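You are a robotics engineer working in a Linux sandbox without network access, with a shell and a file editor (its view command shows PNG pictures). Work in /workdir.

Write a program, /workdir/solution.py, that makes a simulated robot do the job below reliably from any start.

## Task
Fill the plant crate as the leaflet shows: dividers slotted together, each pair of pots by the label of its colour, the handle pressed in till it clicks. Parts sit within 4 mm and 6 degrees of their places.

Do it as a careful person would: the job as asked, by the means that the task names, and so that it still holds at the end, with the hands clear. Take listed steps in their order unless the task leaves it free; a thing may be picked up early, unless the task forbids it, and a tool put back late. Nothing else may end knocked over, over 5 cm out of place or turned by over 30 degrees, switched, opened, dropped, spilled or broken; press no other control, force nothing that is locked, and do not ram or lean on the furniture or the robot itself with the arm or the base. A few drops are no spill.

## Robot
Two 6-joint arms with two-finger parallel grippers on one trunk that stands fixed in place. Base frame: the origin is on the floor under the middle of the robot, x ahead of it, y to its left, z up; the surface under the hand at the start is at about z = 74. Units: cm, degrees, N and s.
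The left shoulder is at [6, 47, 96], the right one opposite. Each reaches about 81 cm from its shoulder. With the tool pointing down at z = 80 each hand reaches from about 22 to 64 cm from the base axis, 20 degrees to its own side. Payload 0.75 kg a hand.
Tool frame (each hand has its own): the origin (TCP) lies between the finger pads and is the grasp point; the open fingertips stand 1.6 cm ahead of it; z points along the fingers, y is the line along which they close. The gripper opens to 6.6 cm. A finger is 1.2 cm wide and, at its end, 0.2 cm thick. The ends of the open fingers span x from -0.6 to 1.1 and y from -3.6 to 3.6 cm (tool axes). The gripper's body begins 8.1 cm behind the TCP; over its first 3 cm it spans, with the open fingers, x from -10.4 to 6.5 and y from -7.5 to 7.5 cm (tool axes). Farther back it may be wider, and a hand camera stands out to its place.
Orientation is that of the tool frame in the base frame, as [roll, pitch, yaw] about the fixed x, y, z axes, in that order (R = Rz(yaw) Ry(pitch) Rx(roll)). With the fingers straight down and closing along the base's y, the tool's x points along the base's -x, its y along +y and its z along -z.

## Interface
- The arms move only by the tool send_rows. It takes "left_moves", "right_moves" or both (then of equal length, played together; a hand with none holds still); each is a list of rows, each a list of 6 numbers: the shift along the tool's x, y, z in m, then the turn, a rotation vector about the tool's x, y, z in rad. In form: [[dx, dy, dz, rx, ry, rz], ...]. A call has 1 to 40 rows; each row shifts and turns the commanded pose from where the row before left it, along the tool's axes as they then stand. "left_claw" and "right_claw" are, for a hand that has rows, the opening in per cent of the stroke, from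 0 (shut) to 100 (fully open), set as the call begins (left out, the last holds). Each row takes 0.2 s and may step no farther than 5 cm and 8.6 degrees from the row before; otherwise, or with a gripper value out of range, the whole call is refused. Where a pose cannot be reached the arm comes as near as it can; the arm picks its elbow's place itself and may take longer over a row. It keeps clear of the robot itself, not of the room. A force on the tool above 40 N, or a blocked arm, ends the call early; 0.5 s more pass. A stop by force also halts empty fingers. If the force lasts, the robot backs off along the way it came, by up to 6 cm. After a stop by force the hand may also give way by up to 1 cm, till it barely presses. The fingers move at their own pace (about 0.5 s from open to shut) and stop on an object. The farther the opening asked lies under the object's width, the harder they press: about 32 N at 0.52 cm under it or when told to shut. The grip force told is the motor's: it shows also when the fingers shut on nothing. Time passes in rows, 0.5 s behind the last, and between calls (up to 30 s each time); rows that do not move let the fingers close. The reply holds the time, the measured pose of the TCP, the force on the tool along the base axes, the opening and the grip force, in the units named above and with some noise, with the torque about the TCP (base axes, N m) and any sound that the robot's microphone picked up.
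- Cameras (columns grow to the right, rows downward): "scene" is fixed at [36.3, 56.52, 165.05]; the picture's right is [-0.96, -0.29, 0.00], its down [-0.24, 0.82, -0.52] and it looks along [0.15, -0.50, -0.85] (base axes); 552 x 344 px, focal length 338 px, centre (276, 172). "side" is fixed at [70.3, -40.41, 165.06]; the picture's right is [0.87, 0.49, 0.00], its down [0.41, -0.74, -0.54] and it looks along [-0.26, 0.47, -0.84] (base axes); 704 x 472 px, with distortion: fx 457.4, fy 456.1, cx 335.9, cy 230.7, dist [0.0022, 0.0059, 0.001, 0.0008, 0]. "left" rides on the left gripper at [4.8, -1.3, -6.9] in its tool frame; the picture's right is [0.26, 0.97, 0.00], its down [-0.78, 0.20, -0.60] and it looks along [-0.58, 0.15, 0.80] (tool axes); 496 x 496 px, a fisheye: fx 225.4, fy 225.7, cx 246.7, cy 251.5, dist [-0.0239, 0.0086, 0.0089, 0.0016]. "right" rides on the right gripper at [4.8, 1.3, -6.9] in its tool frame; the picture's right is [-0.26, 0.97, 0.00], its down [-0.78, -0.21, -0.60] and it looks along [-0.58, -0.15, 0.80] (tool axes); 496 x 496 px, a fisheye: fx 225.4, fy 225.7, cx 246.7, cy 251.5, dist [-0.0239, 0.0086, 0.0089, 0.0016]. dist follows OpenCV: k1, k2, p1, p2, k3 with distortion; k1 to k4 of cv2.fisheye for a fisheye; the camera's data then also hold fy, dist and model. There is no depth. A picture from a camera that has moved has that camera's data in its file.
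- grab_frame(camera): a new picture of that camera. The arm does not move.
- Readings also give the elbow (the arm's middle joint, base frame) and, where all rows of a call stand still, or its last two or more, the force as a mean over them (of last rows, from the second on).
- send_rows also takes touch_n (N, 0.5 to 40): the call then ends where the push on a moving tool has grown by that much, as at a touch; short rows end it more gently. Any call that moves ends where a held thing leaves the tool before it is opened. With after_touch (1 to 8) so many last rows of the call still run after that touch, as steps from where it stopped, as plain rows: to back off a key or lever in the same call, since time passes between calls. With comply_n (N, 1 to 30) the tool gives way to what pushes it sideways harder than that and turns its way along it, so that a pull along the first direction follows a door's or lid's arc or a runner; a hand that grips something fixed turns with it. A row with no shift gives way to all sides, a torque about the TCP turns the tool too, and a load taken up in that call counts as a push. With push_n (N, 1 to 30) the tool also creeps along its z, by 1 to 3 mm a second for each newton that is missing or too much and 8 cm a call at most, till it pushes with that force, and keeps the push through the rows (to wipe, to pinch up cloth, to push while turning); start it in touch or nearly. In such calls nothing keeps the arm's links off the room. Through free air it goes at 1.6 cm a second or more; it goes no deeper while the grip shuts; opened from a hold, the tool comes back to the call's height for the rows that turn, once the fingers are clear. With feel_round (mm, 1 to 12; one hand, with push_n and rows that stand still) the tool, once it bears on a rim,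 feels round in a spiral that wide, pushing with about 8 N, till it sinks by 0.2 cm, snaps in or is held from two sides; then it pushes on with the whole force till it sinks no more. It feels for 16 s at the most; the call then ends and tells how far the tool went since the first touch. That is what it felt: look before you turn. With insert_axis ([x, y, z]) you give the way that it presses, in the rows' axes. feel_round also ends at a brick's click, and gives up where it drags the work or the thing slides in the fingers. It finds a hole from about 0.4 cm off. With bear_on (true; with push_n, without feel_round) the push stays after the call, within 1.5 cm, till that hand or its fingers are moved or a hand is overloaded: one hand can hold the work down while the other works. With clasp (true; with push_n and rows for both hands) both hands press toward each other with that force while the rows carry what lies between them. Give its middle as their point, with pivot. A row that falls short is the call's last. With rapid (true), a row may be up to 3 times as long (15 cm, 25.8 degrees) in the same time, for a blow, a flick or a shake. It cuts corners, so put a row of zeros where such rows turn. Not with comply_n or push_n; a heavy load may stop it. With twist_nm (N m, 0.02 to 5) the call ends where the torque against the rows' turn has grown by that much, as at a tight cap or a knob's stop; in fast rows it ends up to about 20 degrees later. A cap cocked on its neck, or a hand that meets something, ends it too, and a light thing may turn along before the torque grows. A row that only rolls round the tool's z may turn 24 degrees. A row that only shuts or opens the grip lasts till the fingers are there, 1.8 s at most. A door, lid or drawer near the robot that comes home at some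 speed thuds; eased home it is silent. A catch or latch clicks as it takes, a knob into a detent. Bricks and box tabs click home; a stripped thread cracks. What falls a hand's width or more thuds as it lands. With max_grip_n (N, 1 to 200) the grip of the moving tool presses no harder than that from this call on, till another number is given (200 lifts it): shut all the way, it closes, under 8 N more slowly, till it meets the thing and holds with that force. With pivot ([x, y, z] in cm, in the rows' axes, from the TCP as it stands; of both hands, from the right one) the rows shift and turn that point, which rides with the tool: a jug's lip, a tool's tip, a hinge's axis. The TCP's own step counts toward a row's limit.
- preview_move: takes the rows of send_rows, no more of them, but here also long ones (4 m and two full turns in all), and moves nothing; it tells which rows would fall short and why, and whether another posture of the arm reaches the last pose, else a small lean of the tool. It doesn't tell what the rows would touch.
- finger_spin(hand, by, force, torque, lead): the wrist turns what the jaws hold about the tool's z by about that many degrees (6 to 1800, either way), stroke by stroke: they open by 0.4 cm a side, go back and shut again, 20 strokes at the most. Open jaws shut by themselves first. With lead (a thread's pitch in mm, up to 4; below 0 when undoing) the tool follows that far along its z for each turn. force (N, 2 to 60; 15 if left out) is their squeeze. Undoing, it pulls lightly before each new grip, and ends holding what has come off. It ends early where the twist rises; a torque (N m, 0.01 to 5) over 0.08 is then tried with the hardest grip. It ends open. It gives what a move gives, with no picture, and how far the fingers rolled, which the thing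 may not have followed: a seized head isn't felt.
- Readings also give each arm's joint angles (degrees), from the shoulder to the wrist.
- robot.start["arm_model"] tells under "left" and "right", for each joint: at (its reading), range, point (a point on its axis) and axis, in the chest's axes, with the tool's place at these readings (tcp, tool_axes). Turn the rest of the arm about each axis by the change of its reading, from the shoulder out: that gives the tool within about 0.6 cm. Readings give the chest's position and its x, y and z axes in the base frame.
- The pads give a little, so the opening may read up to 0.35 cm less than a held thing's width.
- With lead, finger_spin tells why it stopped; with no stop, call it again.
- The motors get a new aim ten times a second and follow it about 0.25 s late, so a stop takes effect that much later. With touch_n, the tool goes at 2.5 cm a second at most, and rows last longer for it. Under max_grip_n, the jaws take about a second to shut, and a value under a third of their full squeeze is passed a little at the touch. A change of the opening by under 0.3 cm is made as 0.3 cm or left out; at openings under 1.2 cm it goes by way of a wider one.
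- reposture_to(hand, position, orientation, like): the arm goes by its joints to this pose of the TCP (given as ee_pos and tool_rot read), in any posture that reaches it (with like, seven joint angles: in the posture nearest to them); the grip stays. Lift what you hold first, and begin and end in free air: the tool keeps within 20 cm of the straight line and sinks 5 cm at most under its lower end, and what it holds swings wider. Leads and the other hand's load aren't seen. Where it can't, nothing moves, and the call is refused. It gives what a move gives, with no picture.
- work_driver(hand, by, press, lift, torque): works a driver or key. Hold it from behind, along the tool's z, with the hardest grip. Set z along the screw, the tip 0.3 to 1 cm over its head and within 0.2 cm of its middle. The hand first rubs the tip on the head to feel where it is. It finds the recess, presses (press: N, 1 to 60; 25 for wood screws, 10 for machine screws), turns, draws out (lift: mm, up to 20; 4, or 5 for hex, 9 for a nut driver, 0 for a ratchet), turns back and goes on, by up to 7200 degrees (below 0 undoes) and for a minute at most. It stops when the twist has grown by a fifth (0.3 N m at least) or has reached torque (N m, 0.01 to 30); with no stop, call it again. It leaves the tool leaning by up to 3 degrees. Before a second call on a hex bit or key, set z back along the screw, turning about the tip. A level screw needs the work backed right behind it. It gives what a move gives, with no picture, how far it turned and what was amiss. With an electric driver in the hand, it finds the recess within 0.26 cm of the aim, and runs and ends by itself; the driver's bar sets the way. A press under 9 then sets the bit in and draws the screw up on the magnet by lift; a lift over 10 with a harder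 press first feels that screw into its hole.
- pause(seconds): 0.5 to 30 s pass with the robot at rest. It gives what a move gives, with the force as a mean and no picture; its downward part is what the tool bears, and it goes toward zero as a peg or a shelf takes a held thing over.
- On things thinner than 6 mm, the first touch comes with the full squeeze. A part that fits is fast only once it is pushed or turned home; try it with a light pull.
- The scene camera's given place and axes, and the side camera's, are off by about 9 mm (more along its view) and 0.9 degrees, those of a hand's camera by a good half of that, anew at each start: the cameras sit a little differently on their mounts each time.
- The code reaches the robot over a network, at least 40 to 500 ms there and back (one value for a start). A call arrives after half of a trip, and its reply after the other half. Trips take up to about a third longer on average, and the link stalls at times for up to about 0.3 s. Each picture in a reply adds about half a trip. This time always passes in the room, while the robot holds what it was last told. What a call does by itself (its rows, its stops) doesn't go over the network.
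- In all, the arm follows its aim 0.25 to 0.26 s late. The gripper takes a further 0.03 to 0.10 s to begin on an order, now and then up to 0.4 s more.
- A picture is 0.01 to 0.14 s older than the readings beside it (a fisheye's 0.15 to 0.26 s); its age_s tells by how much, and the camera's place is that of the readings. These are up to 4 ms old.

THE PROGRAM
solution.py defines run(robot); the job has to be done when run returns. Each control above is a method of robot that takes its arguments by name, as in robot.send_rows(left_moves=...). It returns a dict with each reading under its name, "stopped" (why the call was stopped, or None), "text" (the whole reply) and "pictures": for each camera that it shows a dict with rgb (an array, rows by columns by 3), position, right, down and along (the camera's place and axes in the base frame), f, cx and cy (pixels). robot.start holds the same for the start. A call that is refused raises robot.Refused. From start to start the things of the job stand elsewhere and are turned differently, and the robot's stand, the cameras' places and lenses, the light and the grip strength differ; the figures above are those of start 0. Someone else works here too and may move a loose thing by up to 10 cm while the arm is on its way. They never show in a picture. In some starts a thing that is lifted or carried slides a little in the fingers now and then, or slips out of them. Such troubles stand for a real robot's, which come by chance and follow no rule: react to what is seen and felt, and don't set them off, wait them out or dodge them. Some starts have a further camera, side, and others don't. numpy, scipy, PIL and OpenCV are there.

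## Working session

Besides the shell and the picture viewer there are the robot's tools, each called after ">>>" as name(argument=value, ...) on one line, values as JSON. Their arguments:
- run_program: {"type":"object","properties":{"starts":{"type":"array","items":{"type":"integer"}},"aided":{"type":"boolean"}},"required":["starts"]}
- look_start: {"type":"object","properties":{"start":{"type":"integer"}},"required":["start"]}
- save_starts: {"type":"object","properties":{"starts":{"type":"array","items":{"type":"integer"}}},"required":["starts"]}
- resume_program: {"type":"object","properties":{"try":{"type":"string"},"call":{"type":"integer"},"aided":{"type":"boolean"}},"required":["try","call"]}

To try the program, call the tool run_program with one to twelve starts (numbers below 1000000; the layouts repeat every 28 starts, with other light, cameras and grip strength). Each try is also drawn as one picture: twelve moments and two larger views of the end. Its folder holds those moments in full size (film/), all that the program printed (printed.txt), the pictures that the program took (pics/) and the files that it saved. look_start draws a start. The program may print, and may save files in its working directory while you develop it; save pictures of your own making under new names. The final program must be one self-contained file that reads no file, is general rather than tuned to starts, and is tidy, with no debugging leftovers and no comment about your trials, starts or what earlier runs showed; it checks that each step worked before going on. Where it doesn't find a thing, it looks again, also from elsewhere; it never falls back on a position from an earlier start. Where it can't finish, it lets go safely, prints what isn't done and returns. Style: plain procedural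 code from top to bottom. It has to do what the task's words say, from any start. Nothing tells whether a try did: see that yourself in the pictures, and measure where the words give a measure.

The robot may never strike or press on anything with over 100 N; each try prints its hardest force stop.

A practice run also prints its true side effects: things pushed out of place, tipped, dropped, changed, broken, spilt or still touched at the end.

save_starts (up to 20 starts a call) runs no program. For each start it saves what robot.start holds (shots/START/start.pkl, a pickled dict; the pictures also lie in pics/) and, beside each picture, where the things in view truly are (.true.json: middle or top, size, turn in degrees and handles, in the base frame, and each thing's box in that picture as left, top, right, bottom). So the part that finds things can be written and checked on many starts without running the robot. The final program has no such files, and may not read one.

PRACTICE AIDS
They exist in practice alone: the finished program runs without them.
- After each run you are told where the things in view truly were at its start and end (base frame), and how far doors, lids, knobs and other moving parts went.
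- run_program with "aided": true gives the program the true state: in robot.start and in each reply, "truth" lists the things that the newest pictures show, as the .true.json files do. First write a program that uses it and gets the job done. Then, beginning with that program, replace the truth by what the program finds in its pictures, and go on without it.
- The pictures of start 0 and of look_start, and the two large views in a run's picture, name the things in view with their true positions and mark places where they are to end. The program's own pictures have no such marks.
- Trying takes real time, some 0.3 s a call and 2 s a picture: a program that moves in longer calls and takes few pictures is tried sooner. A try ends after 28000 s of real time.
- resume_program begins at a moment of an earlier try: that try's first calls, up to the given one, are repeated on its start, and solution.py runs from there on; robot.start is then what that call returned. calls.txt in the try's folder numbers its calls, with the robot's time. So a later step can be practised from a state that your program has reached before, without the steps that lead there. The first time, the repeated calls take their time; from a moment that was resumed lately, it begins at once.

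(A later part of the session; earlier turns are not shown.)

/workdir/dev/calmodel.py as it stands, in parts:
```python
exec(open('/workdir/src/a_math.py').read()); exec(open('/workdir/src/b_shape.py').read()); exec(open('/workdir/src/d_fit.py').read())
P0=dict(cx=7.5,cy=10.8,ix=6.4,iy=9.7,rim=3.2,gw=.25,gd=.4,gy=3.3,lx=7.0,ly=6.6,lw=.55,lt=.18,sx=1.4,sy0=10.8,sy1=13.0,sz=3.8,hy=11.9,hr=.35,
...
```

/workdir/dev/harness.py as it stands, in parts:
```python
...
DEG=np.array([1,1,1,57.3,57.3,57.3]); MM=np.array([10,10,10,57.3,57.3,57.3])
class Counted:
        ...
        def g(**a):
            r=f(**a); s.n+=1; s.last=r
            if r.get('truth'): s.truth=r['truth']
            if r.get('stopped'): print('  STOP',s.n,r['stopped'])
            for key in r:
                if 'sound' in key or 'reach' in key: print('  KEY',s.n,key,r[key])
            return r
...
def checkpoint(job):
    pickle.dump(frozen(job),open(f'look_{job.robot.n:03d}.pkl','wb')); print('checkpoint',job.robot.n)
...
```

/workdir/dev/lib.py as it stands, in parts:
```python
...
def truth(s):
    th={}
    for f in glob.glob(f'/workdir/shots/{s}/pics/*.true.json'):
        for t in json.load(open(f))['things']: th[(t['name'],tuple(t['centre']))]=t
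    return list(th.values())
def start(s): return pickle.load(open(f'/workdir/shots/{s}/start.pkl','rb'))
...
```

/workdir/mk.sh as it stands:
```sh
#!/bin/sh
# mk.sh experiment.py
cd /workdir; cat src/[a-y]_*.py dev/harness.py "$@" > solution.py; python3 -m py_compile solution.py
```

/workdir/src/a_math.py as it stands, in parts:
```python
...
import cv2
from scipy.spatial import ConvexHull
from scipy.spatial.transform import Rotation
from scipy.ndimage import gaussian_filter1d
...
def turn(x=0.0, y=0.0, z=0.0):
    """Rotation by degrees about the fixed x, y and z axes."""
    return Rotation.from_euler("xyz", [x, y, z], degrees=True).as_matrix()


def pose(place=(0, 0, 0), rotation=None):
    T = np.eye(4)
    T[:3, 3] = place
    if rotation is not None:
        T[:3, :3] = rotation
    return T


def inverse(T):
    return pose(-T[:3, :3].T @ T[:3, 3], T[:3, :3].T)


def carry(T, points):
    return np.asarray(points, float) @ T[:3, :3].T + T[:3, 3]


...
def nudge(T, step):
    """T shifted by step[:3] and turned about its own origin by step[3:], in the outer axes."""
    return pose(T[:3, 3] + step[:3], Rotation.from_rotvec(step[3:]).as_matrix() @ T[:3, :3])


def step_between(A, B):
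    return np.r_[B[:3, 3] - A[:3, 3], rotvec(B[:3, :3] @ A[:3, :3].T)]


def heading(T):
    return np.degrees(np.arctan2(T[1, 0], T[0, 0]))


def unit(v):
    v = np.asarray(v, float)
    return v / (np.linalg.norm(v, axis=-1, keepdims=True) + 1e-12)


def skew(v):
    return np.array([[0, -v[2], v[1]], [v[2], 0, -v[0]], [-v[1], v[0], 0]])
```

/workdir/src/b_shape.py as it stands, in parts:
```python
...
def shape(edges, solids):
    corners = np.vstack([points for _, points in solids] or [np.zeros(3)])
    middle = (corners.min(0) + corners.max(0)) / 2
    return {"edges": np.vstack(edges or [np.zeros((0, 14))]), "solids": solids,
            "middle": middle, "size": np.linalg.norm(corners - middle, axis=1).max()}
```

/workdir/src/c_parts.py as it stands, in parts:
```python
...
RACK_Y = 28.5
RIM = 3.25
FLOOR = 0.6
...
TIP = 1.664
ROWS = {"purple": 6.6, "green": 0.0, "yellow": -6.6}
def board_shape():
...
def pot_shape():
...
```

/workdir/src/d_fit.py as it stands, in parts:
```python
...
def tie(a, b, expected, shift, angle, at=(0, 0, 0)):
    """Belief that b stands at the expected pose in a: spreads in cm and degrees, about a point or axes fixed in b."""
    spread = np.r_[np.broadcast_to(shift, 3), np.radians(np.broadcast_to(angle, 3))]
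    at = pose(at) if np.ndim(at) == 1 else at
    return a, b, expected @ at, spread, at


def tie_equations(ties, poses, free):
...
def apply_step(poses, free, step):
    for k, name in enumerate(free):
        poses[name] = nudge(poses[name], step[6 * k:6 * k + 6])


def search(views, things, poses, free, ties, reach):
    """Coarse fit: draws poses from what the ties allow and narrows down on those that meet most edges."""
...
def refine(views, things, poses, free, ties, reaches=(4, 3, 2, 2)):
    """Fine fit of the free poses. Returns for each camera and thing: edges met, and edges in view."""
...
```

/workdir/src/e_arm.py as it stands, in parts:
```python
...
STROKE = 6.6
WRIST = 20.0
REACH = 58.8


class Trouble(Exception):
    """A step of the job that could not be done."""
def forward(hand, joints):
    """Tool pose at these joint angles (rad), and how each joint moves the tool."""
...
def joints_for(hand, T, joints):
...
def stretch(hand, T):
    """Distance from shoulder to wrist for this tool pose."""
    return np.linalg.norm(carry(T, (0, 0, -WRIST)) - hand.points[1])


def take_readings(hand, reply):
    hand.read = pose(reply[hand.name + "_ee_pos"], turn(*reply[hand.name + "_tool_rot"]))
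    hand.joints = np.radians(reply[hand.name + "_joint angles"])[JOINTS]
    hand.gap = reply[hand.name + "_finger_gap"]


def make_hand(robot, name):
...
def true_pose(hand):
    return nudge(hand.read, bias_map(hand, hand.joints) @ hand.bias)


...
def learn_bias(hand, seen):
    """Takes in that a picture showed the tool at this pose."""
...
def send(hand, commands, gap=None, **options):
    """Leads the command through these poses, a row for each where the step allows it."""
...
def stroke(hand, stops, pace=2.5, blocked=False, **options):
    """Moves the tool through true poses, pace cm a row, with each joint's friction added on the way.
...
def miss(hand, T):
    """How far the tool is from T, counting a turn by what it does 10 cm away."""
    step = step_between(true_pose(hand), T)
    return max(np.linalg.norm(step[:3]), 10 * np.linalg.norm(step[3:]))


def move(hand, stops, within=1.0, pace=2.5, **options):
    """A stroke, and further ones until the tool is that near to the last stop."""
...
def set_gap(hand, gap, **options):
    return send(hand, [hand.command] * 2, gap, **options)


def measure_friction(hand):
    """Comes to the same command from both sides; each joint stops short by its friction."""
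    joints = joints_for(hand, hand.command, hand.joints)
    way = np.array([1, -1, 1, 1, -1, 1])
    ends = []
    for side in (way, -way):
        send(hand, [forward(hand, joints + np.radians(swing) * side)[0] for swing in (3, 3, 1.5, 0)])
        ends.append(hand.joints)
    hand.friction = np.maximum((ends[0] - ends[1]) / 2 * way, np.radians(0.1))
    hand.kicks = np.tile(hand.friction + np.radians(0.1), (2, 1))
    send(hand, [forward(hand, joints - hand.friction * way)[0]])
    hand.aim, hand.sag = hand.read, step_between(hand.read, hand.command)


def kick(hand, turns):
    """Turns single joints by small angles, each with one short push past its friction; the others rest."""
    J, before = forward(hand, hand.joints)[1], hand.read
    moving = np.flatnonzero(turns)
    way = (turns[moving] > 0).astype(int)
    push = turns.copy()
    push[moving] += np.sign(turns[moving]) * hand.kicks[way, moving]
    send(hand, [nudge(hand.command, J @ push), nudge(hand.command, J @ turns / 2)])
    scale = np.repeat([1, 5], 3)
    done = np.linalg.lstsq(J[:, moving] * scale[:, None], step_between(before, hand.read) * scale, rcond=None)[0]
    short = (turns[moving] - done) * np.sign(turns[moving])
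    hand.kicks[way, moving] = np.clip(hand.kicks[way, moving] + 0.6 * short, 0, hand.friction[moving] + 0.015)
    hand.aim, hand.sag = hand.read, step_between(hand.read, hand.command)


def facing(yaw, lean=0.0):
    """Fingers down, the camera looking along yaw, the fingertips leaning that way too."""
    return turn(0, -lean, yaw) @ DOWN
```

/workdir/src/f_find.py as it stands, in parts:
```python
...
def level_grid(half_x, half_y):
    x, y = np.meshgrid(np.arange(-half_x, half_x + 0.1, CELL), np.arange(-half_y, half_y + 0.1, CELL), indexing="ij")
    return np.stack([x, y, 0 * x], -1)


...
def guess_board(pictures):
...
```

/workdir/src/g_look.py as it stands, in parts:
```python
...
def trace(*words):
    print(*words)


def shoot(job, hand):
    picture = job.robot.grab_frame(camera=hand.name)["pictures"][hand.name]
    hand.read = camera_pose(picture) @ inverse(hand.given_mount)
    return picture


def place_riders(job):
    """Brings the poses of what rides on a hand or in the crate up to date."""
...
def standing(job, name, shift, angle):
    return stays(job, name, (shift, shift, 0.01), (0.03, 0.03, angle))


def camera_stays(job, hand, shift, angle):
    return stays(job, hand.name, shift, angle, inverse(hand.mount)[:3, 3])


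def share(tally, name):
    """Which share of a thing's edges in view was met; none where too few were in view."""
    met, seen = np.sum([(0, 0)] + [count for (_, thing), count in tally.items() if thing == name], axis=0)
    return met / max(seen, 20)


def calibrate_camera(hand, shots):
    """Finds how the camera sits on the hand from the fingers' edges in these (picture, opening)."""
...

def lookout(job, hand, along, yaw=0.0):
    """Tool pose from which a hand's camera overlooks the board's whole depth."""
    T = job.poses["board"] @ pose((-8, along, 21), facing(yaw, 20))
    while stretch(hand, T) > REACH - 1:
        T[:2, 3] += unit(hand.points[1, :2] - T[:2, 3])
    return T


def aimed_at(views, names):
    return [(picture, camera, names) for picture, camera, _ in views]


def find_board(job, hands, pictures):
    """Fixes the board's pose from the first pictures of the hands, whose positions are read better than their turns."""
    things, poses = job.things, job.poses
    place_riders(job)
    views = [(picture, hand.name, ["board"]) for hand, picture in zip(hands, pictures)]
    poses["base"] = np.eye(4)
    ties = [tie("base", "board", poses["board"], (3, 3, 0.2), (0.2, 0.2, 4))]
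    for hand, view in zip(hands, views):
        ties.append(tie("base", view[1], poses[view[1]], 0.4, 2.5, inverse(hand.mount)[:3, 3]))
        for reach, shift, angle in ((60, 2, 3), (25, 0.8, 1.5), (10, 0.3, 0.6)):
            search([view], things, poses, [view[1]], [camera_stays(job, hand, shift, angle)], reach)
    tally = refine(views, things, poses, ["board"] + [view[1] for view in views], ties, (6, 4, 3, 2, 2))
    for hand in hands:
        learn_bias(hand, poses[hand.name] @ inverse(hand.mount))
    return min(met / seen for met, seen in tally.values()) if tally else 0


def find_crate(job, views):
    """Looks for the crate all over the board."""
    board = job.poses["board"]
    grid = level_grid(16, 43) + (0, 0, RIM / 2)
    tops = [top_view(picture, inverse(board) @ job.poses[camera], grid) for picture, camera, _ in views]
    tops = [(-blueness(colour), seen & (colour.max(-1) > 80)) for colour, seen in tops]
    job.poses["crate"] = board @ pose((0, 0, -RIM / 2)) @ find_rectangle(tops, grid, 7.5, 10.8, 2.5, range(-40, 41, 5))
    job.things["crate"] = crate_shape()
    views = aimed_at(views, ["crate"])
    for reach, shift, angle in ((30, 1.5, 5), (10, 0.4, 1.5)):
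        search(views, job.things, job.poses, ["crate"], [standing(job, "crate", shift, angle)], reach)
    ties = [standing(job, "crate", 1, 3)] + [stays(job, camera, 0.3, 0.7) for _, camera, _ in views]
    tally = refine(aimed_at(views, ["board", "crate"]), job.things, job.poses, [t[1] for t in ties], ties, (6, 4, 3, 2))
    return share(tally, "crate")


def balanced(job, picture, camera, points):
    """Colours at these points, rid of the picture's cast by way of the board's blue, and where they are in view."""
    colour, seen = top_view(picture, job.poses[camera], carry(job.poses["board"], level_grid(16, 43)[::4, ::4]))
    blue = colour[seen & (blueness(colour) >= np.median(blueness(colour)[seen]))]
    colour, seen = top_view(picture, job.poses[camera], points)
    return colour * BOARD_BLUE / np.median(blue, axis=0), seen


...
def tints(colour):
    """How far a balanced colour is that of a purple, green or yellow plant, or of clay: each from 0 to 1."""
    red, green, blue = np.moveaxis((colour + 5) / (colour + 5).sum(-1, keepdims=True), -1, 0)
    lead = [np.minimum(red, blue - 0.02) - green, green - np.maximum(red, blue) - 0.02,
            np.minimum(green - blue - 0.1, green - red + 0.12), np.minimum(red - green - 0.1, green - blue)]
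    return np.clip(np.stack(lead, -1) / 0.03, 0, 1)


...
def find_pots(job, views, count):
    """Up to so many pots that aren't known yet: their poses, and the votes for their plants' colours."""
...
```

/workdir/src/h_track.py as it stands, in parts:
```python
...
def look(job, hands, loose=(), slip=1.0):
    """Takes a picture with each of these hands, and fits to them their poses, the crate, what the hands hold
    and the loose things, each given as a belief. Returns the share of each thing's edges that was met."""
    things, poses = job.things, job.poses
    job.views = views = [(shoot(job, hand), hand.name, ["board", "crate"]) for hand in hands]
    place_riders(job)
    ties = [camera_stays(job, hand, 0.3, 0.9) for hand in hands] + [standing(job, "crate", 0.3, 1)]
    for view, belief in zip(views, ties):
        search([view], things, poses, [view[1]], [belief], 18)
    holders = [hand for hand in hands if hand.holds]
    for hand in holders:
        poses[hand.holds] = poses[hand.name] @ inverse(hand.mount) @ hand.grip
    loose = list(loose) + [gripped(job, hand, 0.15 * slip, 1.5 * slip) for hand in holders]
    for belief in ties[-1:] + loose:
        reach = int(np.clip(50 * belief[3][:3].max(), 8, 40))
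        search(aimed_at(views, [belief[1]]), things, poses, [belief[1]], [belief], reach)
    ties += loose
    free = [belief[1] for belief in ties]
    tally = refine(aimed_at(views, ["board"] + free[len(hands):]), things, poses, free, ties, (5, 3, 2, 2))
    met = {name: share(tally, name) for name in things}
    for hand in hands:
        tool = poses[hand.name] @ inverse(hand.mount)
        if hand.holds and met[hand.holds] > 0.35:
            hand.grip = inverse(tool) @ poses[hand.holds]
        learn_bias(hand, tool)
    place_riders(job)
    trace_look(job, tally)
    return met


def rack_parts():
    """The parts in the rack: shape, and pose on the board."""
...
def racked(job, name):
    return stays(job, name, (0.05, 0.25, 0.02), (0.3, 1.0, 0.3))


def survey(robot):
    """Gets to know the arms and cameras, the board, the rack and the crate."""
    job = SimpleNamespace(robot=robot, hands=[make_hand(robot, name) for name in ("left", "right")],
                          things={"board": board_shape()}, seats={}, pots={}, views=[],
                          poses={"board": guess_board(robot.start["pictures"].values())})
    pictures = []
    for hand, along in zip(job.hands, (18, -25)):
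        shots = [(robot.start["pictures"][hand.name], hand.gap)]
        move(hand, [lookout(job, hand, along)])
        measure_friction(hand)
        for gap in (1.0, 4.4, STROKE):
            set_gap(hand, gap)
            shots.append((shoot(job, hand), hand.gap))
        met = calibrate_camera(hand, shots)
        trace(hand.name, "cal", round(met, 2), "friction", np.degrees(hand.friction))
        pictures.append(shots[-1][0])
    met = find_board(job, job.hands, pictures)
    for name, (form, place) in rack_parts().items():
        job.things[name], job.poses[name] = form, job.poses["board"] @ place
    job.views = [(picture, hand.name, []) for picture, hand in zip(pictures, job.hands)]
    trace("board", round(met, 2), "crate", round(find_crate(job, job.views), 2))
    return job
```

```bash
cd /workdir; python3 - <<'EOF'
p='src/e_arm.py'; s=open(p).read()
a=s.index('def kick(hand'); b=s.index('def facing(')
s=s[:a]+'''def loosen(hand):
    """Shakes the command ever less, so that each joint comes to rest midway in its friction."""
    J, rest = forward(hand, hand.joints)[1], hand.command
    swings = [hand.friction * (0.6 + 0.9 * left) + 0.25 * left / LEVERS for left in np.linspace(1, 0, 10)]
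    send(hand, [nudge(rest, J @ (swing * (1, 1, -1, 1, 1, 1)) * (-1) ** k) for k, swing in enumerate(swings)] + [rest])
    hand.aim, hand.sag = hand.read, step_between(hand.read, hand.command)


def kick(hand, turns):
    """Turns single joints by small angles, each with one short push past its friction; the others rest."""
    J, before, rest = forward(hand, hand.joints)[1], hand.read, nudge(hand.read, hand.sag)
    moving = np.flatnonzero(turns)
    way = (turns[moving] > 0).astype(int)
    push = turns.copy()
    push[moving] += np.sign(turns[moving]) * hand.kicks[way, moving]
    send(hand, [nudge(rest, J @ push), nudge(rest, J @ turns * 0.7)])
    scale = np.repeat([1, 5], 3)
    done = np.linalg.lstsq(J[:, moving] * scale[:, None], step_between(before, hand.read) * scale, rcond=None)[0]
    short = (turns[moving] - done) * np.sign(turns[moving])
    hand.kicks[way, moving] = np.clip(hand.kicks[way, moving] + 0.4 * short, 0.001, hand.friction[moving] + 0.008)
    hand.aim = hand.read


def sink(hand, depth):
    """Lowers the tool by about this much with the shoulder alone, so that it keeps to a known arc."""
    J, rest = forward(hand, hand.joints)[1][:, SHOULDER], nudge(hand.read, hand.sag)
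    angle = -depth / J[2]
    push = [angle * part + np.sign(angle) * hand.friction[SHOULDER] for part in (0, 0.25, 0.5, 0.75, 1, 1, 1)]
    send(hand, [nudge(rest, J * turned) for turned in push + [angle / 2]])
    hand.aim = hand.read


'''+s[b:]
s=s.replace('REACH = 58.8\n','REACH = 58.8\nSHOULDER = 1\nLEVERS = np.array([55.0, 55.0, 30.0, 15.0, 20.0, 7.0])\n')
s=s.replace("hand.kicks = np.tile(hand.friction + np.radians(0.1), (2, 1))","hand.kicks = np.tile(np.maximum(hand.friction, np.radians(0.2)), (2, 1))")
s=s.replace('''def take_readings(''','''def reachable(hand, T, limit=REACH):
    """T, drawn toward the shoulder as far as need be."""
    T = T.copy()
    while stretch(hand, T) > limit:
        T[:2, 3] += 0.5 * unit(hand.points[SHOULDER, :2] - T[:2, 3])
    return T


def take_readings(''')
open(p,'w').write(s)

p='src/a_math.py'; s=open(p).read()
s=s.replace('''def step_between(''','''def raised(T, height):
    return pose(T[:3, 3] + (0, 0, height), T[:3, :3])


def step_between(''')
s=s.replace('from scipy.spatial import ConvexHull\n','from scipy.optimize import linear_sum_assignment\nfrom scipy.spatial import ConvexHull\n')
open(p,'w').write(s)

p='src/b_shape.py'; s=open(p).read()
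s=s.replace('''"solids": solids,
''','''"solids": solids, "corners": corners,
''')
open(p,'w').write(s)

p='src/g_look.py'; s=open(p).read()
a=s.index('def lookout('); b=s.index('def aimed_at')
s=s[:a]+'''def lookout(job, hand, along, yaw=0.0):
    """Tool pose from which a hand's camera overlooks the board's whole depth."""
    return reachable(hand, job.poses["board"] @ pose((-8, along, 21), facing(yaw, 20)), REACH - 1)


'''+s[b:]
a=s.index('def find_board('); b=s.index('def find_crate')
s=s[:a]+'''def locate_camera(job, hand, view, shift, angle):
    """Wide search for a camera's pose among known things, from further starting poses while few edges are met."""
    things, poses, camera = job.things, job.poses, hand.name
    belief, first = camera_stays(job, hand, shift, angle), poses[camera]
    random, best = np.random.default_rng(0), (0, first)
    for attempt in range(15):
        poses[camera] = nudge(first, random.normal(size=6) * belief[3] * 0.7 * (attempt > 0))
        for reach, part in ((60, 0.8), (25, 0.35), (10, 0.12)):
            search([view], things, poses, [camera], [camera_stays(job, hand, part * shift, part * angle)], reach)
        tally = refine([view], things, poses, [camera], [belief], (6, 4, 3, 2))
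        met, seen = np.sum([(0, 0), *tally.values()], axis=0)
        best = max(best, (met / max(seen, 100), poses[camera]), key=lambda fit: fit[0])
        if best[0] > 0.62:
            break
    trace("locate", camera, attempt, round(best[0], 2))
    poses[camera] = best[1]
    return best[0]


def settle_base(job):
    """Sets the board, with all that is known on it, where both arms' readings agree best with their pictures."""
    poses = job.poses
    ties = [tie("base", "board", poses["board"], (3, 3, 0.2), (0.2, 0.2, 4))]
    ties += [tie("base", hand.name, hand.read @ hand.mount, 0.4, 2.5, inverse(hand.mount)[:3, 3]) for hand in job.hands]
    poses["base"] = np.eye(4)
    for _ in range(3):
        apply_step(poses, ["base"], np.linalg.solve(*tie_equations(ties, poses, ["base"])))
    back = inverse(poses.pop("base"))
    for name in poses:
        poses[name] = back @ poses[name]
    for hand in job.hands:
        learn_bias(hand, poses[hand.name] @ inverse(hand.mount))


'''+s[b:]
a=s.index('    ties = [standing(job, "crate", 1, 3)] +'); b=s.index('def balanced')
s=s[:a]+'''    return share(refine(views, job.things, job.poses, ["crate"], [standing(job, "crate", 1, 3)], (6, 4, 3, 2)), "crate")


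'''+s[b:]
s=s.replace('np.minimum(green - blue - 0.1, green - red + 0.12), np.minimum(red - green - 0.1, green - blue)]',
 'np.minimum(green - blue - 0.1, np.minimum(green - red + 0.12, red - green + 0.01)),\n            np.minimum(red - green - 0.1, green - blue)]')
open(p,'w').write(s)

p='src/h_track.py'; s=open(p).read()
a=s.index('def survey(')
s=s[:a]+'''def get_ready(job, hand, along, yaw):
    """Brings a hand over the board and measures its joints' friction and its camera's mount. Returns a picture."""
    shots = [(job.robot.start["pictures"][hand.name], hand.gap)]
    stroke(hand, [lookout(job, hand, along, yaw)], TRAVEL, gap=2.0)
    measure_friction(hand)
    for _ in range(3):
        shots.append((shoot(job, hand), hand.gap))
        set_gap(hand, STROKE)
        shots.append((shoot(job, hand), hand.gap))
        met = calibrate_camera(hand, shots)
        trace(hand.name, "cal", round(met, 2), "friction", np.degrees(hand.friction))
        if met > 0.6:
            return shots[-1][0]
        shots = []
        stroke(hand, [raised(true_pose(hand), 3)], gap=4.0)
    raise Trouble(f"the {hand.name} camera doesn't make out its fingers")


def survey(job):
    """Gets to know the arms and cameras, the board with its rack, and the crate."""
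    job.things["board"], job.poses["board"] = board_shape(), guess_board(job.robot.start["pictures"].values())
    for name, (form, place) in rack_parts().items():
        job.things[name], job.poses[name] = form, job.poses["board"] @ place
    left, right = job.hands
    pictures = [get_ready(job, left, 18, -10), get_ready(job, right, -12, 15)]
    place_riders(job)
    job.views = [(pictures[0], "left", ["board", "long divider"]), (pictures[1], "right", ["board", "crate"])]
    locate_camera(job, left, job.views[0], 2, 3.5)
    trace("crate", round(find_crate(job, job.views[:1]), 2))
    locate_camera(job, right, job.views[1], 2.5, 4)
    settle_base(job)


def note_pots(job):
    """Adds the pots that the last pictures show and that aren't known yet."""
    for T, votes in find_pots(job, job.views, 6 - len(job.pots)):
        name = next(f"pot {k}" for k in range(1, 7) if f"pot {k}" not in job.pots)
        job.things[name], job.poses[name], job.pots[name] = pot_shape(), T, votes
        trace(name, carry(inverse(job.poses["board"]), T[:3, 3]), round(T[2, 2], 2), votes.round())


def gather_pots(job):
    """Looks over the board from one place after another till all six pots are known."""
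    left, right = job.hands
    note_pots(job)
    for hand, along, yaw in ((right, -30, 0), (right, -36, -35), (right, -20, 45), (left, 12, -45), (right, -8, -30),
                             (left, 30, 0), (right, -40, 30)):
        if len(job.pots) == 6:
            break
        travel(job, hand, [lookout(job, hand, along, yaw)], gap=STROKE)
        look(job, [hand])
        note_pots(job)


'''
s=s.replace('''    ties = [camera_stays(job, hand, 0.3, 0.9) for hand in hands] + [standing(job, "crate", 0.3, 1)]''','''    ties = [camera_stays(job, hand, 0.3, 0.9) for hand in hands] + [standing(job, "crate", 0.4, 1.5)]''')
open(p,'w').write(s)
EOF
cat > src/i_handle.py <<'EOF'
# ---------------------------------------------------------------- handling
# A grasp is the tool's pose in a part's axes.

TRAVEL = 4.0
CRUISE = 11.5
SOFT_GRIP = 10
HARD_GRIP = 200


def fingertips_at(place, rotation):
    return pose(place, rotation) @ pose((-0.28, 0, -TIP))


def aloft(job, hand, T, height):
    """T, raised till the fingertips and what they hold are that high over the board."""
    points = carry(hand.grip, job.things[hand.holds]["corners"]) if hand.holds else [(0, 0, TIP)]
    T = raised(T, max(0, job.poses["board"][2, 3] + height - carry(T, points)[:, 2].min()))
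    return reachable(hand, T, REACH + 1)


def travel(job, hand, stops, height=CRUISE, **options):
    """Up, across and down to these stops."""
    way = [aloft(job, hand, T, height) for T in (true_pose(hand), stops[0])]
    return stroke(hand, way + stops, [2.5, TRAVEL] + [2.0] * len(stops), **options)


def least_lean(hand, grasp, places, first=0):
    """The first lean at which this grasp is within reach at all of the part's places."""
    for lean in range(first, 50, 2):
        if all(stretch(hand, T @ grasp(lean)) <= REACH for T in places):
            break
    return lean


def feet_of(job, hand, target, feet):
    """Where the held part's feet stand off their places, in the axes of its target."""
    return carry(inverse(target) @ true_pose(hand) @ hand.grip, feet) - feet


def line_up(job, hand, target, feet, play):
    """Kicks the waist and the wrist till the shoulder alone would lower the held part's feet to their places."""
    used = [0, SHOULDER, 4, 5]
    weight = 1 / np.array([*play, 0.3])
    for count in range(12):
        J = forward(hand, hand.joints)[1][:, used]
        arms = carry(hand.grip, feet) @ true_pose(hand)[:3, :3].T
        A = np.vstack([weight[:, None] * (target[:3, :3].T @ (J[:3] - skew(arm) @ J[3:])) for arm in arms])
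        wanted = -(feet_of(job, hand, target, feet) * weight).ravel()
        turns = np.linalg.solve(A.T @ A + 100 * np.eye(4), A.T @ wanted) * (1, 0, 1, 1)
        if np.abs(A @ turns).max() < 1:
            break
        effect = np.abs(A * turns).max(0)
        kicks = np.zeros(6)
        kicks[used] = turns * (effect >= min(0.6, effect.max()))
        kick(hand, kicks)
    trace("   lined up", count, round(np.abs(A @ turns).max(), 2), (feet_of(job, hand, target, feet) * 10).ravel().round(1))


def close_on(job, hand, name, belief, grasp, width, force):
    """From above the part, brings the open fingers to it and shuts them. Tells whether they hold it."""
    for height in (3.0, 0.0):
        T = job.poses[name] @ grasp
        if height and miss(hand, raised(T, 4.5)) < 1:
            continue
        move(hand, [raised(T, height)], 0.35, 1.0)
        if height:
            look(job, [hand], [belief()])
    trace("   grasp miss", step_between(T, true_pose(hand)) * MM)
    set_gap(hand, 0, max_grip_n=force)
    trace("   gap", hand.gap)
    met = look(job, [hand], [belief()])
    if not width - 0.3 < hand.gap < width + 0.3:
        return False
    hand.holds, hand.grip = name, inverse(true_pose(hand)) @ job.poses[name]
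    return True


def let_go(job, hand, gap, rise=5.0):
    """Opens the fingers and draws them up."""
    place_riders(job)
    hand.holds = None
    set_gap(hand, gap)
    T = true_pose(hand)
    stroke(hand, [raised(T, 1.5), reachable(hand, raised(T, rise), REACH + 1)], [0.8, 2.0])


def seated(job, name, shift, angle):
    return tie("crate", name, job.seats[name], shift, angle)


def set_on(job, hand, seat, feet, play, hands):
    """Holds the part a little over this pose in the crate, lines it up and lowers it.
    Returns how high its feet then are over that pose."""
    for _ in range(3):
        met = look(job, hands)
        off = feet_of(job, hand, job.poses["crate"] @ seat, feet)
        trace("   hover", (off * 10).ravel().round(1), "grip", (hand.grip[:3, 3] * 10).round(1))
        if 0.1 < off[:, 2].min() < 1.1 and np.abs(off[:, :2]).max() < 0.45 and np.ptp(off[:, 2]) < 0.35:
            break
        move(hand, [job.poses["crate"] @ raised(seat, 0.6) @ inverse(hand.grip)], 0.35, 0.7)
        hands = [hand]
    target = job.poses["crate"] @ seat
    line_up(job, hand, target, feet, play)
    sink(hand, feet_of(job, hand, target, feet)[:, 2].max() + 0.6)
    trace("   sunk", (feet_of(job, hand, target, feet) * 10).ravel().round(1))
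    return feet_of(job, hand, target, feet)[:, 2].max()


EOF
cat > src/j_task.py <<'EOF'
# ---------------------------------------------------------------- the job

CELLS = [(colour, pose((x, y, FLOOR))) for colour, y in ROWS.items() for x in (3.3, -3.3)]
LABEL_DEPTH = 1.5


def short_grasp(lean):
    return fingertips_at((0, 1.6, 0.9), facing(-90, lean))


def long_grasp(lean):
    return fingertips_at((0, 1.2, 0.9), facing(-90, lean))


def label_grasp(lean):
    return fingertips_at((0, -0.3, 6.8), facing(-90, lean))


def wall_grasp(lean):
    return fingertips_at((-6.96, min(5.0, lean / 3), RIM - 1.6), facing(-90, lean))


def pot_grasp(lean):
    return pose((0, 0, 3.9), facing(0, lean)) @ pose((-0.2, 0, -0.8))


def turned_to(hand, T):
    """An upright pot's pose, turned so that its x points away from the hand's shoulder."""
    away = T[:2, 3] - hand.points[SHOULDER, :2]
    return pose(T[:3, 3], turn(z=np.degrees(np.arctan2(away[1], away[0])) - heading(T)) @ T[:3, :3])


def short_seat(y):
    return pose((0, y, FLOOR), turn(z=90))


def label_seat(colour):
    return pose((6.97, ROWS[colour], RIM - LABEL_DEPTH))


def work_place(job):
    """Pose of the crate on the board at which the arms reach all that goes into it without much lean."""
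    left, right = job.hands
    board, best = job.poses["board"], (np.inf, None)
    for x in np.arange(-8.5, 6):
        for y in range(-12, 7):
            for yaw in (0, 6, 12):
                crate = board @ pose((x, y, 0), turn(z=yaw))
                need = max(stretch(left, crate @ short_seat(-3.3) @ short_grasp(16)),
                           stretch(left, crate @ label_seat("yellow") @ label_grasp(26)),
                           stretch(right, turned_to(right, crate @ CELLS[0][1]) @ pot_grasp(22)))
                way = np.linalg.norm(crate[:2, 3] - job.poses["crate"][:2, 3])
                best = min(best, (max(need, REACH - 1) + 0.05 * way + 0.02 * yaw, crate), key=lambda fit: fit[0])
    return best[1]


def crate_clearance(job, points, goal):
    """How far these points are from the area that the crate sweeps on its way to the goal."""
    step = step_between(job.poses["crate"], goal)
    outside = [np.abs(carry(inverse(nudge(job.poses["crate"], step * part)), points))[..., :2] - (7.5, 13)
               for part in np.linspace(0, 1, 9)]
    return np.linalg.norm(np.maximum(outside, 0), axis=-1).min(0)


def pick_pot(job, hand, name, places):
    """Takes an upright pot by its rim, with a lean that also reaches these places."""
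    job.poses[name] = turned_to(hand, job.poses[name])
    grasp = pot_grasp(least_lean(hand, pot_grasp, [job.poses[name]] + places, 10))
    travel(job, hand, [reachable(hand, raised(job.poses[name] @ grasp, 4.5), REACH + 1)], 8.5, gap=STROKE)
    met = look(job, [hand], [standing(job, name, 0.6, 0.1)])
    return met[name] > 0.4 and close_on(job, hand, name, lambda: standing(job, name, 0.3, 0.1), grasp, 4.4, SOFT_GRIP)


def park_pot(job, name, goal):
    """Sets a pot down on the nearest free spot out of the crate's way."""
    hand = job.hands[1]
    spots = carry(job.poses["board"], level_grid(12, 38)[::2, ::2].reshape(-1, 3))
    free = (crate_clearance(job, spots, goal) > 6) & (np.linalg.norm(spots - hand.points[SHOULDER], axis=1) < 66)
    for other in job.pots:
        if other != name:
            free &= np.linalg.norm(spots - job.poses[other][:3, 3], axis=1) > 9
    spot = min(spots[free], key=lambda spot: np.linalg.norm(spot - job.poses[name][:3, 3]))
    place = turned_to(hand, pose(spot, job.poses["board"][:3, :3]))
    if not pick_pot(job, hand, name, [place]):
        raise Trouble("pot not picked")
    travel(job, hand, [raised(place, 1.5) @ inverse(hand.grip)], 7.0)
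    look(job, [hand])
    stroke(hand, [raised(place, -0.3) @ inverse(hand.grip)], 0.5, True)
    let_go(job, hand, STROKE)
    job.poses[name] = place
    look(job, [hand], [standing(job, name, 0.4, 0.1)])


def shift_crate(job, goal):
    """Draws the crate to the goal by its near wall."""
    left, right = job.hands
    for name in job.pots:
        if crate_clearance(job, job.poses[name][:3, 3], goal) < 4:
            park_pot(job, name, goal)
    travel(job, right, [watch_pose(job, goal)])
    grasp = wall_grasp(least_lean(left, wall_grasp, [job.poses["crate"], goal]))
    travel(job, left, [reachable(left, raised(job.poses["crate"] @ grasp, 4.5), REACH + 1)], gap=3.6)
    look(job, [left])
    move(left, [job.poses["crate"] @ grasp], 0.35, 1.0)
    set_gap(left, 0, max_grip_n=HARD_GRIP)
    trace("   gap", left.gap)
    grip = inverse(true_pose(left)) @ job.poses["crate"]
    stroke(left, [raised(true_pose(left), 0.3), raised(goal, 0.3) @ inverse(grip), goal @ inverse(grip)], [0.3, 1.2, 0.3])
    now = inverse(job.poses["board"]) @ true_pose(left) @ grip
    job.poses["crate"] = job.poses["board"] @ pose((*now[:2, 3], 0), turn(z=heading(now)))
    let_go(job, left, 3.6)
    look(job, [left, right])
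    trace("crate at", step_between(goal, job.poses["crate"]) * DEG)


def watch_pose(job, crate):
    """Where the right hand is out of the way and has the crate in view."""
    return reachable(job.hands[1], crate @ pose((-8, -21, 13), facing(60, 28)))


def pick_racked(job, hand, name, grasp, width, gap):
    travel(job, hand, [reachable(hand, raised(job.poses[name] @ grasp, 4.5), REACH + 1)], gap=gap)
    met = look(job, [hand], [racked(job, name)])
    return met[name] > 0.4 and close_on(job, hand, name, lambda: racked(job, name), grasp, width, HARD_GRIP)


def fit_divider(job, name, seat, grasp_at, half):
    left, right = job.hands
    feet = np.array([(0, half, 0), (0, -half, 0)])
    grasp = grasp_at(least_lean(left, grasp_at, [job.poses[name], job.poses["crate"] @ seat], 4))
    if not pick_racked(job, left, name, grasp, 0.35, 2.4):
        raise Trouble(name + " not picked")
    mouth = raised(seat, RIM - FLOOR)
    stroke(left, [raised(true_pose(left), 1.8)], 0.6)
    travel(job, left, [job.poses["crate"] @ raised(mouth, 1.2) @ inverse(left.grip)])
    loosen(left)
    for attempt in range(6):
        if set_on(job, left, mouth, feet, (0.03, 0.05), [left, right]) < -0.15:
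            break
        sink(left, -0.7)
    checkpoint(job)
    stroke(left, [job.poses["crate"] @ raised(seat, 0.5) @ inverse(left.grip)], 0.5, True)
    set_on(job, left, seat, feet, (0.08, 0.03), [left])
    let_go(job, left, 2.0, 4)
    job.seats[name] = seat
    look(job, [left, right], [seated(job, name, 0.1, 0.7)])


EOF
python3 - <<'EOF'
p='/workdir/src/h_track.py'; s=open(p).read()
s=s.replace('''        learn_bias(hand, tool)
    place_riders(job)
''','''        learn_bias(hand, tool)
    for name in set(free) & set(job.seats):
        if met[name] > 0.35:
            job.seats[name] = inverse(poses["crate"]) @ poses[name]
    place_riders(job)
''')
s=s.replace('''    for hand in holders:
        poses[hand.holds] = poses[hand.name] @ inverse(hand.mount) @ hand.grip
''','''    for hand in holders:
        poses[hand.holds] = poses[hand.name] @ inverse(hand.mount) @ hand.grip
''')
s=s.replace('''    for belief in ties[-1:] + loose:
        reach''','''    for belief in ties[-1:] + loose:
        if belief[1] in job.seats:
            poses[belief[1]] = poses["crate"] @ job.seats[belief[1]]
        reach''')
open(p,'w').write(s)
EOF
cat >> dev/harness.py <<'EOF'
def new_job(robot):
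    robot=Counted(robot)
    return SimpleNamespace(robot=robot,hands=[make_hand(robot,n) for n in('left','right')],things={},poses={},seats={},pots={},views=[])
EOF
cat > dev/t_reach.py <<'EOF'
from lib import *
for s in (4,3,22,11,14,0,16,1,21,7,12):
    job=new_job(SimpleNamespace(start=start(s),Refused=None)); L,R=job.hands; tr=truth(s)
    b=[t for t in tr if 'board' in t['name']][0]['centre']; B=pose((b[0],b[1],75.2)); job.poses={'board':B,'crate':B@pose((4.5,0,0))}
    t0=time.time(); W=work_place(job); rk={n:B@p for n,(f,p) in rack_parts().items()}
    out=[]; jl=[]
    def chk(h,g,places,first):
        l=least_lean(h,g,places,first)
        for T in places:
            q=h.joints
            for f in np.linspace(0.1,1,10): q=joints_for(h,nudge(h.read,f*step_between(h.read,T@g(l))),q)
            jl.append(np.degrees(q)); 
            if np.abs(step_between(forward(h,q)[0],T@g(l))).max()>0.02: print('  FAIL',g.__name__,l,T[:3,3],np.degrees(q))
        return l
    out=[chk(L,wall_grasp,[job.poses['crate'],W],0),chk(L,short_grasp,[rk['first short divider'],W@short_seat(-3.3)],4),chk(L,long_grasp,[rk['long divider'],W@pose((0,0,FLOOR))],4)]
    out+=[chk(L,label_grasp,[rk[f'label {k}'],W@label_seat(c)],16) for k,c in((2,'yellow'),(3,'green'),(1,'purple'))]
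    out+=[chk(R,pot_grasp,[turned_to(R,W@CELLS[k][1])],10) for k in(0,1,2)]
    jl=np.array(jl)
    print(s,b[:2],'W',W[:2,3],round(heading(W)),'leans',out,'J4',jl[:,3].min().round(),jl[:,3].max().round(),'J5',jl[:,4].min().round(),jl[:,4].max().round(),'J6',jl[:,5].min().round(),jl[:,5].max().round(),'J3',jl[:,2].max().round(),round(time.time()-t0,1))
print(np.degrees(L.limits).T)
EOF
cd dev; python3 t_reach.py
```

```text
4 [52.5, -5.2] W [44.   0.8] 12 leans [24, 28, 4, 38, 20, 16, 28, 14, 16] J4 -29.0 56.0 J5 28.0 71.0 J6 -114.0 83.0 J3 115.0 0.3
3 [52.5, -0.2] W [44.   1.8] 12 leans [14, 20, 4, 36, 18, 16, 30, 16, 18] J4 -20.0 51.0 J5 41.0 71.0 J6 -117.0 77.0 J3 118.0 0.3
22 [52.5, 4.8] W [44.   1.8] 12 leans [6, 20, 4, 36, 18, 16, 30, 16, 18] J4 -20.0 48.0 J5 46.0 73.0 J6 -122.0 77.0 J3 119.0 0.3
11 [47.5, -5.2] W [39.   0.8] 12 leans [14, 6, 4, 26, 16, 16, 20, 10, 10] J4 -6.0 39.0 J5 37.0 75.0 J6 -94.0 72.0 J3 125.0 0.3
14 [47.5, -0.2] W [39.   0.8] 12 leans [6, 6, 4, 26, 16, 16, 20, 10, 10] J4 -6.0 40.0 J5 41.0 75.0 J6 -103.0 72.0 J3 128.0 0.3
0 [47.5, 4.8] W [39.   0.8] 12 leans [0, 6, 4, 26, 16, 16, 20, 10, 10] J4 -6.0 39.0 J5 41.0 76.0 J6 -110.0 72.0 J3 129.0 0.3
16 [47.5, 9.8] W [39.   0.8] 12 leans [0, 6, 4, 26, 16, 16, 20, 10, 10] J4 -6.0 37.0 J5 42.0 75.0 J6 -117.0 72.0 J3 130.0 0.3
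1 [42.5, -5.2] W [36.   0.8] 0 leans [8, 4, 4, 24, 16, 16, 16, 10, 10] J4 -4.0 38.0 J5 34.0 69.0 J6 -90.0 62.0 J3 135.0 0.3
21 [42.5, -0.2] W [37.   1.8] 0 leans [0, 4, 4, 24, 16, 16, 20, 10, 10] J4 -4.0 39.0 J5 36.0 77.0 J6 -99.0 61.0 J3 138.0 0.3
7 [42.5, 4.8] W [37.   1.8] 0 leans [0, 4, 4, 24, 16, 16, 20, 10, 10] J4 -4.0 38.0 J5 37.0 70.0 J6 -108.0 61.0 J3 139.0 0.3
12 [42.5, 9.8] W [37.   1.8] 0 leans [0, 4, 4, 24, 16, 16, 20, 10, 10] J4 -4.0 36.0 J5 36.0 70.0 J6 -117.0 61.0 J3 140.0 0.3
[[-175. -104.    2. -175. -105. -175.]
 [ 175.   70.  178.  175.  126.  175.]]
```

```bash
cd /workdir; python3 - <<'EOF'
p='src/j_task.py'; s=open(p).read()
a=s.index('def work_place'); b=s.index('def pick_pot')
s=s[:a]+'''def from_crate(crate, points):
    """How far these points are from the crate's walls and sockets, seen from above."""
    local = np.abs(carry(inverse(crate), points))[..., :2]
    return np.min([np.linalg.norm(np.maximum(local - half, 0), axis=-1) for half in ((7.5, 10.8), (1.4, 13))], axis=0)


def from_way(job, goal, points):
    """How far these points are from the area that the crate sweeps on its way to the goal."""
    step = step_between(job.poses["crate"], goal)
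    return np.min([from_crate(nudge(job.poses["crate"], step * part), points) for part in np.linspace(0, 1, 12)], axis=0)


def work_place(job):
    """Pose of the crate on the board at which the arms reach all that goes into it without much lean."""
    left, right = job.hands
    board, best = job.poses["board"], (np.inf, None)
    rack = carry(board, [(x, RACK_Y - 10.5, 0) for x in (-12, -11, -10, 5)])
    for x in np.arange(-9.5, 6):
        for y in np.arange(-12, 7, 0.5):
            for yaw in (0, 6, 12):
                crate = board @ pose((x, y, 0), turn(z=yaw))
                need = max(stretch(left, crate @ short_seat(-3.3) @ short_grasp(16)),
                           stretch(left, crate @ label_seat("yellow") @ label_grasp(24)),
                           stretch(right, turned_to(right, crate @ CELLS[0][1]) @ pot_grasp(22)))
                way = np.linalg.norm(crate[:2, 3] - job.poses["crate"][:2, 3])
                cost = max(need, REACH - 1) + 0.05 * way + 0.02 * yaw + 0.3 * max(0, -8 - x + yaw / 6)
                if cost < best[0] and from_crate(crate, rack).min() > 1.2:
                    best = (cost, crate)
    return best[1]


'''+s[b:]
s=s.replace('crate_clearance(job, spots, goal)','from_way(job, goal, spots)').replace('crate_clearance(job, job.poses[name][:3, 3], goal)','from_way(job, goal, job.poses[name][:3, 3])')
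s=s.replace('fingertips_at((0, 1.6, 0.9), facing(-90, lean))','fingertips_at((0, 2.0, 0.9), facing(-90, lean))').replace('(0, -0.3, 6.8)','(0, 0, 6.8)')
open(p,'w').write(s)
p='src/e_arm.py'; s=open(p).read()
s=s.replace('REACH = 58.8','REACH = 59.2')
open(p,'w').write(s)
p='src/i_handle.py'; s=open(p).read()
s=s.replace('REACH + 1','REACH + 0.5')
open(p,'w').write(s)
EOF
sed -i 's/REACH + 1/REACH + 0.5/' src/j_task.py; cd dev; python3 t_reach.py; cat > x6.py <<'EOF'
def run(robot):
    job=new_job(robot); survey(job); L,R=job.hands; look(job,[L,R],[racked(job,n) for n in rack_parts()]); gather_pots(job); checkpoint(job)
    shift_crate(job,work_place(job)); checkpoint(job)
    fit_divider(job,'first short divider',short_seat(-3.3),short_grasp,6.7); print(job.seats['first short divider'][:3,3]); checkpoint(job)
    fit_divider(job,'second short divider',short_seat(3.3),short_grasp,6.7); print(job.seats['second short divider'][:3,3]); checkpoint(job)
EOF
cd ..; ./mk.sh dev/x6.py
```

```text
  FAIL short_grasp 48 [43.69 -4.93 75.8 ] [ 70.05  70.    34.5  -50.12  73.42  97.03]
4 [52.5, -5.2] W [43.  -1.7] 12 leans [22, 48, 4, 38, 20, 16, 18, 10, 10] J4 -50.0 64.0 J5 32.0 76.0 J6 -129.0 97.0 J3 115.0 0.4
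3 [52.5, -0.2] W [43.   1.8] 12 leans [12, 12, 4, 30, 16, 16, 28, 14, 14] J4 -12.0 42.0 J5 44.0 74.0 J6 -108.0 72.0 J3 117.0 0.4
22 [52.5, 4.8] W [43.   1.8] 12 leans [6, 10, 4, 30, 16, 16, 28, 14, 14] J4 -10.0 41.0 J5 46.0 76.0 J6 -114.0 71.0 J3 118.0 0.4
11 [47.5, -5.2] W [43.   1.3] 12 leans [12, 14, 4, 32, 16, 16, 26, 12, 14] J4 -14.0 51.0 J5 39.0 75.0 J6 -108.0 74.0 J3 125.0 0.4
14 [47.5, -0.2] W [38.   2.3] 0 leans [6, 4, 4, 22, 16, 16, 22, 12, 10] J4 -4.0 33.0 J5 41.0 72.0 J6 -97.0 60.0 J3 128.0 0.4
0 [47.5, 4.8] W [38.   2.3] 0 leans [0, 4, 4, 22, 16, 16, 22, 12, 10] J4 -4.0 33.0 J5 41.0 75.0 J6 -105.0 60.0 J3 129.0 0.4
16 [47.5, 9.8] W [38.   2.3] 0 leans [0, 4, 4, 22, 16, 16, 22, 12, 10] J4 -4.0 31.0 J5 42.0 68.0 J6 -113.0 60.0 J3 129.0 0.4
1 [42.5, -5.2] W [37.   0.8] 6 leans [6, 4, 4, 22, 16, 16, 16, 10, 10] J4 -4.0 34.0 J5 34.0 74.0 J6 -87.0 68.0 J3 135.0 0.4
21 [42.5, -0.2] W [37.   1.8] 0 leans [0, 4, 4, 20, 16, 16, 18, 10, 10] J4 -4.0 31.0 J5 37.0 77.0 J6 -97.0 61.0 J3 138.0 0.4
7 [42.5, 4.8] W [37.   2.3] 0 leans [0, 4, 4, 20, 16, 16, 20, 10, 10] J4 -4.0 32.0 J5 37.0 71.0 J6 -107.0 61.0 J3 139.0 0.4
12 [42.5, 9.8] W [37.   2.3] 0 leans [0, 4, 4, 20, 16, 16, 20, 10, 10] J4 -4.0 30.0 J5 36.0 71.0 J6 -116.0 61.0 J3 140.0 0.4
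[[-175. -104.    2. -175. -105. -175.]
 [ 175.   70.  178.  175.  126.  175.]]
```

>>> run_program(starts=[4], aided=true)

```text
start 4: the program crashed; ended at 269 s after 271 calls; force stops 0; side effects: none; picture: runs/017_start4/film.png
truly, at the start (base frame, cm): short divider middle [49.5, 23.3, 76.8], turned -90.0 degrees; short divider middle [53.5, 23.3, 76.8], turned -90.0 degrees; long divider middle [57.5, 23.3, 76.8], turned -90.0 degrees; potted purple pup middle [66.6, -37.1, 78.3], turned 29.0 degrees; potted purple pup middle [52.2, -47.4, 78.3], turned 117.0 degrees; purple label middle [41.5, 15.8, 79.8], turned -90.0 degrees; potted green pup middle [45.2, -31.4, 78.3], turned 143.0 degrees; potted green pup middle [57.4, -39.9, 78.3], turned -84.0 degrees; green label middle [41.5, 30.8, 79.8], turned -90.0 degrees; potted yellow pup middle [43.0, -16.2, 78.3], turned -81.0 degrees; potted yellow pup middle [45.0, -44.7, 78.3], turned -83.0 degrees; yellow label middle [41.5, 23.3, 79.8], turned -90.0 degrees; crate handle middle [65.3, 23.3, 82.4], turned -90.0 degrees; blue potting board middle [52.5, -5.2, 76.1], turned -90.0 degrees; plant crate middle [57.0, -5.2, 77.1], turned -90.0 degrees
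truly, at the end (base frame, cm): short divider middle [44.8, -5.2, 79.7], turned 14.0 degrees; short divider middle [53.5, 23.3, 76.8], turned -90.0 degrees; long divider middle [57.5, 23.3, 76.8], turned -90.0 degrees; potted purple pup middle [66.6, -37.1, 78.3], turned 29.0 degrees; potted purple pup middle [52.2, -47.4, 78.3], turned 117.0 degrees; purple label middle [41.5, 15.8, 79.8], turned -90.0 degrees; potted green pup middle [45.2, -31.4, 78.3], turned 143.0 degrees; potted green pup middle [57.4, -39.9, 78.3], turned -84.0 degrees; green label middle [41.5, 30.8, 79.8], turned -90.0 degrees; potted yellow pup middle [42.6, -21.0, 78.3], turned -85.0 degrees; potted yellow pup middle [45.0, -44.7, 78.3], turned -83.0 degrees; yellow label middle [41.5, 23.3, 79.8], turned -90.0 degrees; crate handle middle [65.3, 23.3, 82.4], turned -90.0 degrees; plant crate middle [43.8, -1.4, 77.1], turned -77.0 degrees; blue potting board middle [52.5, -5.2, 76.1], turned -90.0 degrees; crate leaflet middle [87.1, 0.9, 87.3], turned -96.0 degrees
er); short by 0.9 cm and 3.0 degrees)
  look 258 l:board 71/104 l:crate 77/77 l:secon 137/158
  KEY 259 left hand out of reach, approached as far as the arm can row 1 (row 1: joint 6 at its end (1 is at the shoulder); short by 0.9 cm and 3.0 degrees)
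  KEY 260 left hand out of reach, approached as far as the arm can row 1 (row 1: joint 6 at its end (1 is at the shoulder); short by 0.9 cm and 3.0 degrees)
  KEY 261 left hand out of reach, approached as far as the arm can row 1 (row 1: joint 6 at its end (1 is at the shoulder); short by 0.9 cm and 3.0 degrees)
  KEY 262 left hand out of reach, approached as far as the arm can row 1 (row 1: joint 6 at its end (1 is at the shoulder); short by 0.9 cm and 3.0 degrees)
  KEY 263 left hand out of reach, approached as far as the arm can row 1 (row 1: joint 6 at its end (1 is at the shoulder); short by 0.8 cm and 3.0 degrees)
  look 264 l:board 85/121 l:crate 59/66 l:secon 171/182
  KEY 265 left hand out of reach, approached as far as the arm can row 1 (row 1: joint 6 at its end (1 is at the shoulder); short by 0.8 cm and 2.0 degrees)
  KEY 266 left hand out of reach, approached as far as the arm can row 1 (row 1: joint 6 at its end (1 is at the shoulder); short by 0.8 cm and 2.0 degrees)
  KEY 267 left hand out of reach, approached as far as the arm can row 1 (row 1: joint 6 at its end (1 is at the shoulder); short by 1.2 cm and 3.0 degrees)
  KEY 268 left hand out of reach, approached as far as the arm can row 1 (row 1: joint 6 at its end (1 is at the shoulder); short by 0.8 cm and 2.0 degrees)
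  KEY 269 left hand out of reach, approached as far as the arm can row 1 (row 1: joint 6 at its end (1 is at the shoulder); short by 0.8 cm and 2.0 degrees)
   grasp miss [ -65.91 -118.27   48.45   -6.37  -15.98   41.41]
   gap 0.0
  look 271 l:board 63/108 l:crate 30/48 l:secon 168/182
Traceback (most recent call last):
  File "solution.py", line 1341, in run
    fit_divider(job,'second short divider',short_seat(3.3),short_grasp,6.7); print(job.seats['second short divider'][:3,3]); checkpoint(job)
    ~~~~~~~~~~~^^^^^^^^^^^^^^^^^^^^^^^^^^^^^^^^^^^^^^^^^^^^^^^^^^^^^^^^^^^^
  File "solution.py", line 1274, in fit_divider
    raise Trouble(name + " not picked")
<run_path>.Trouble: second short divider not picked
```

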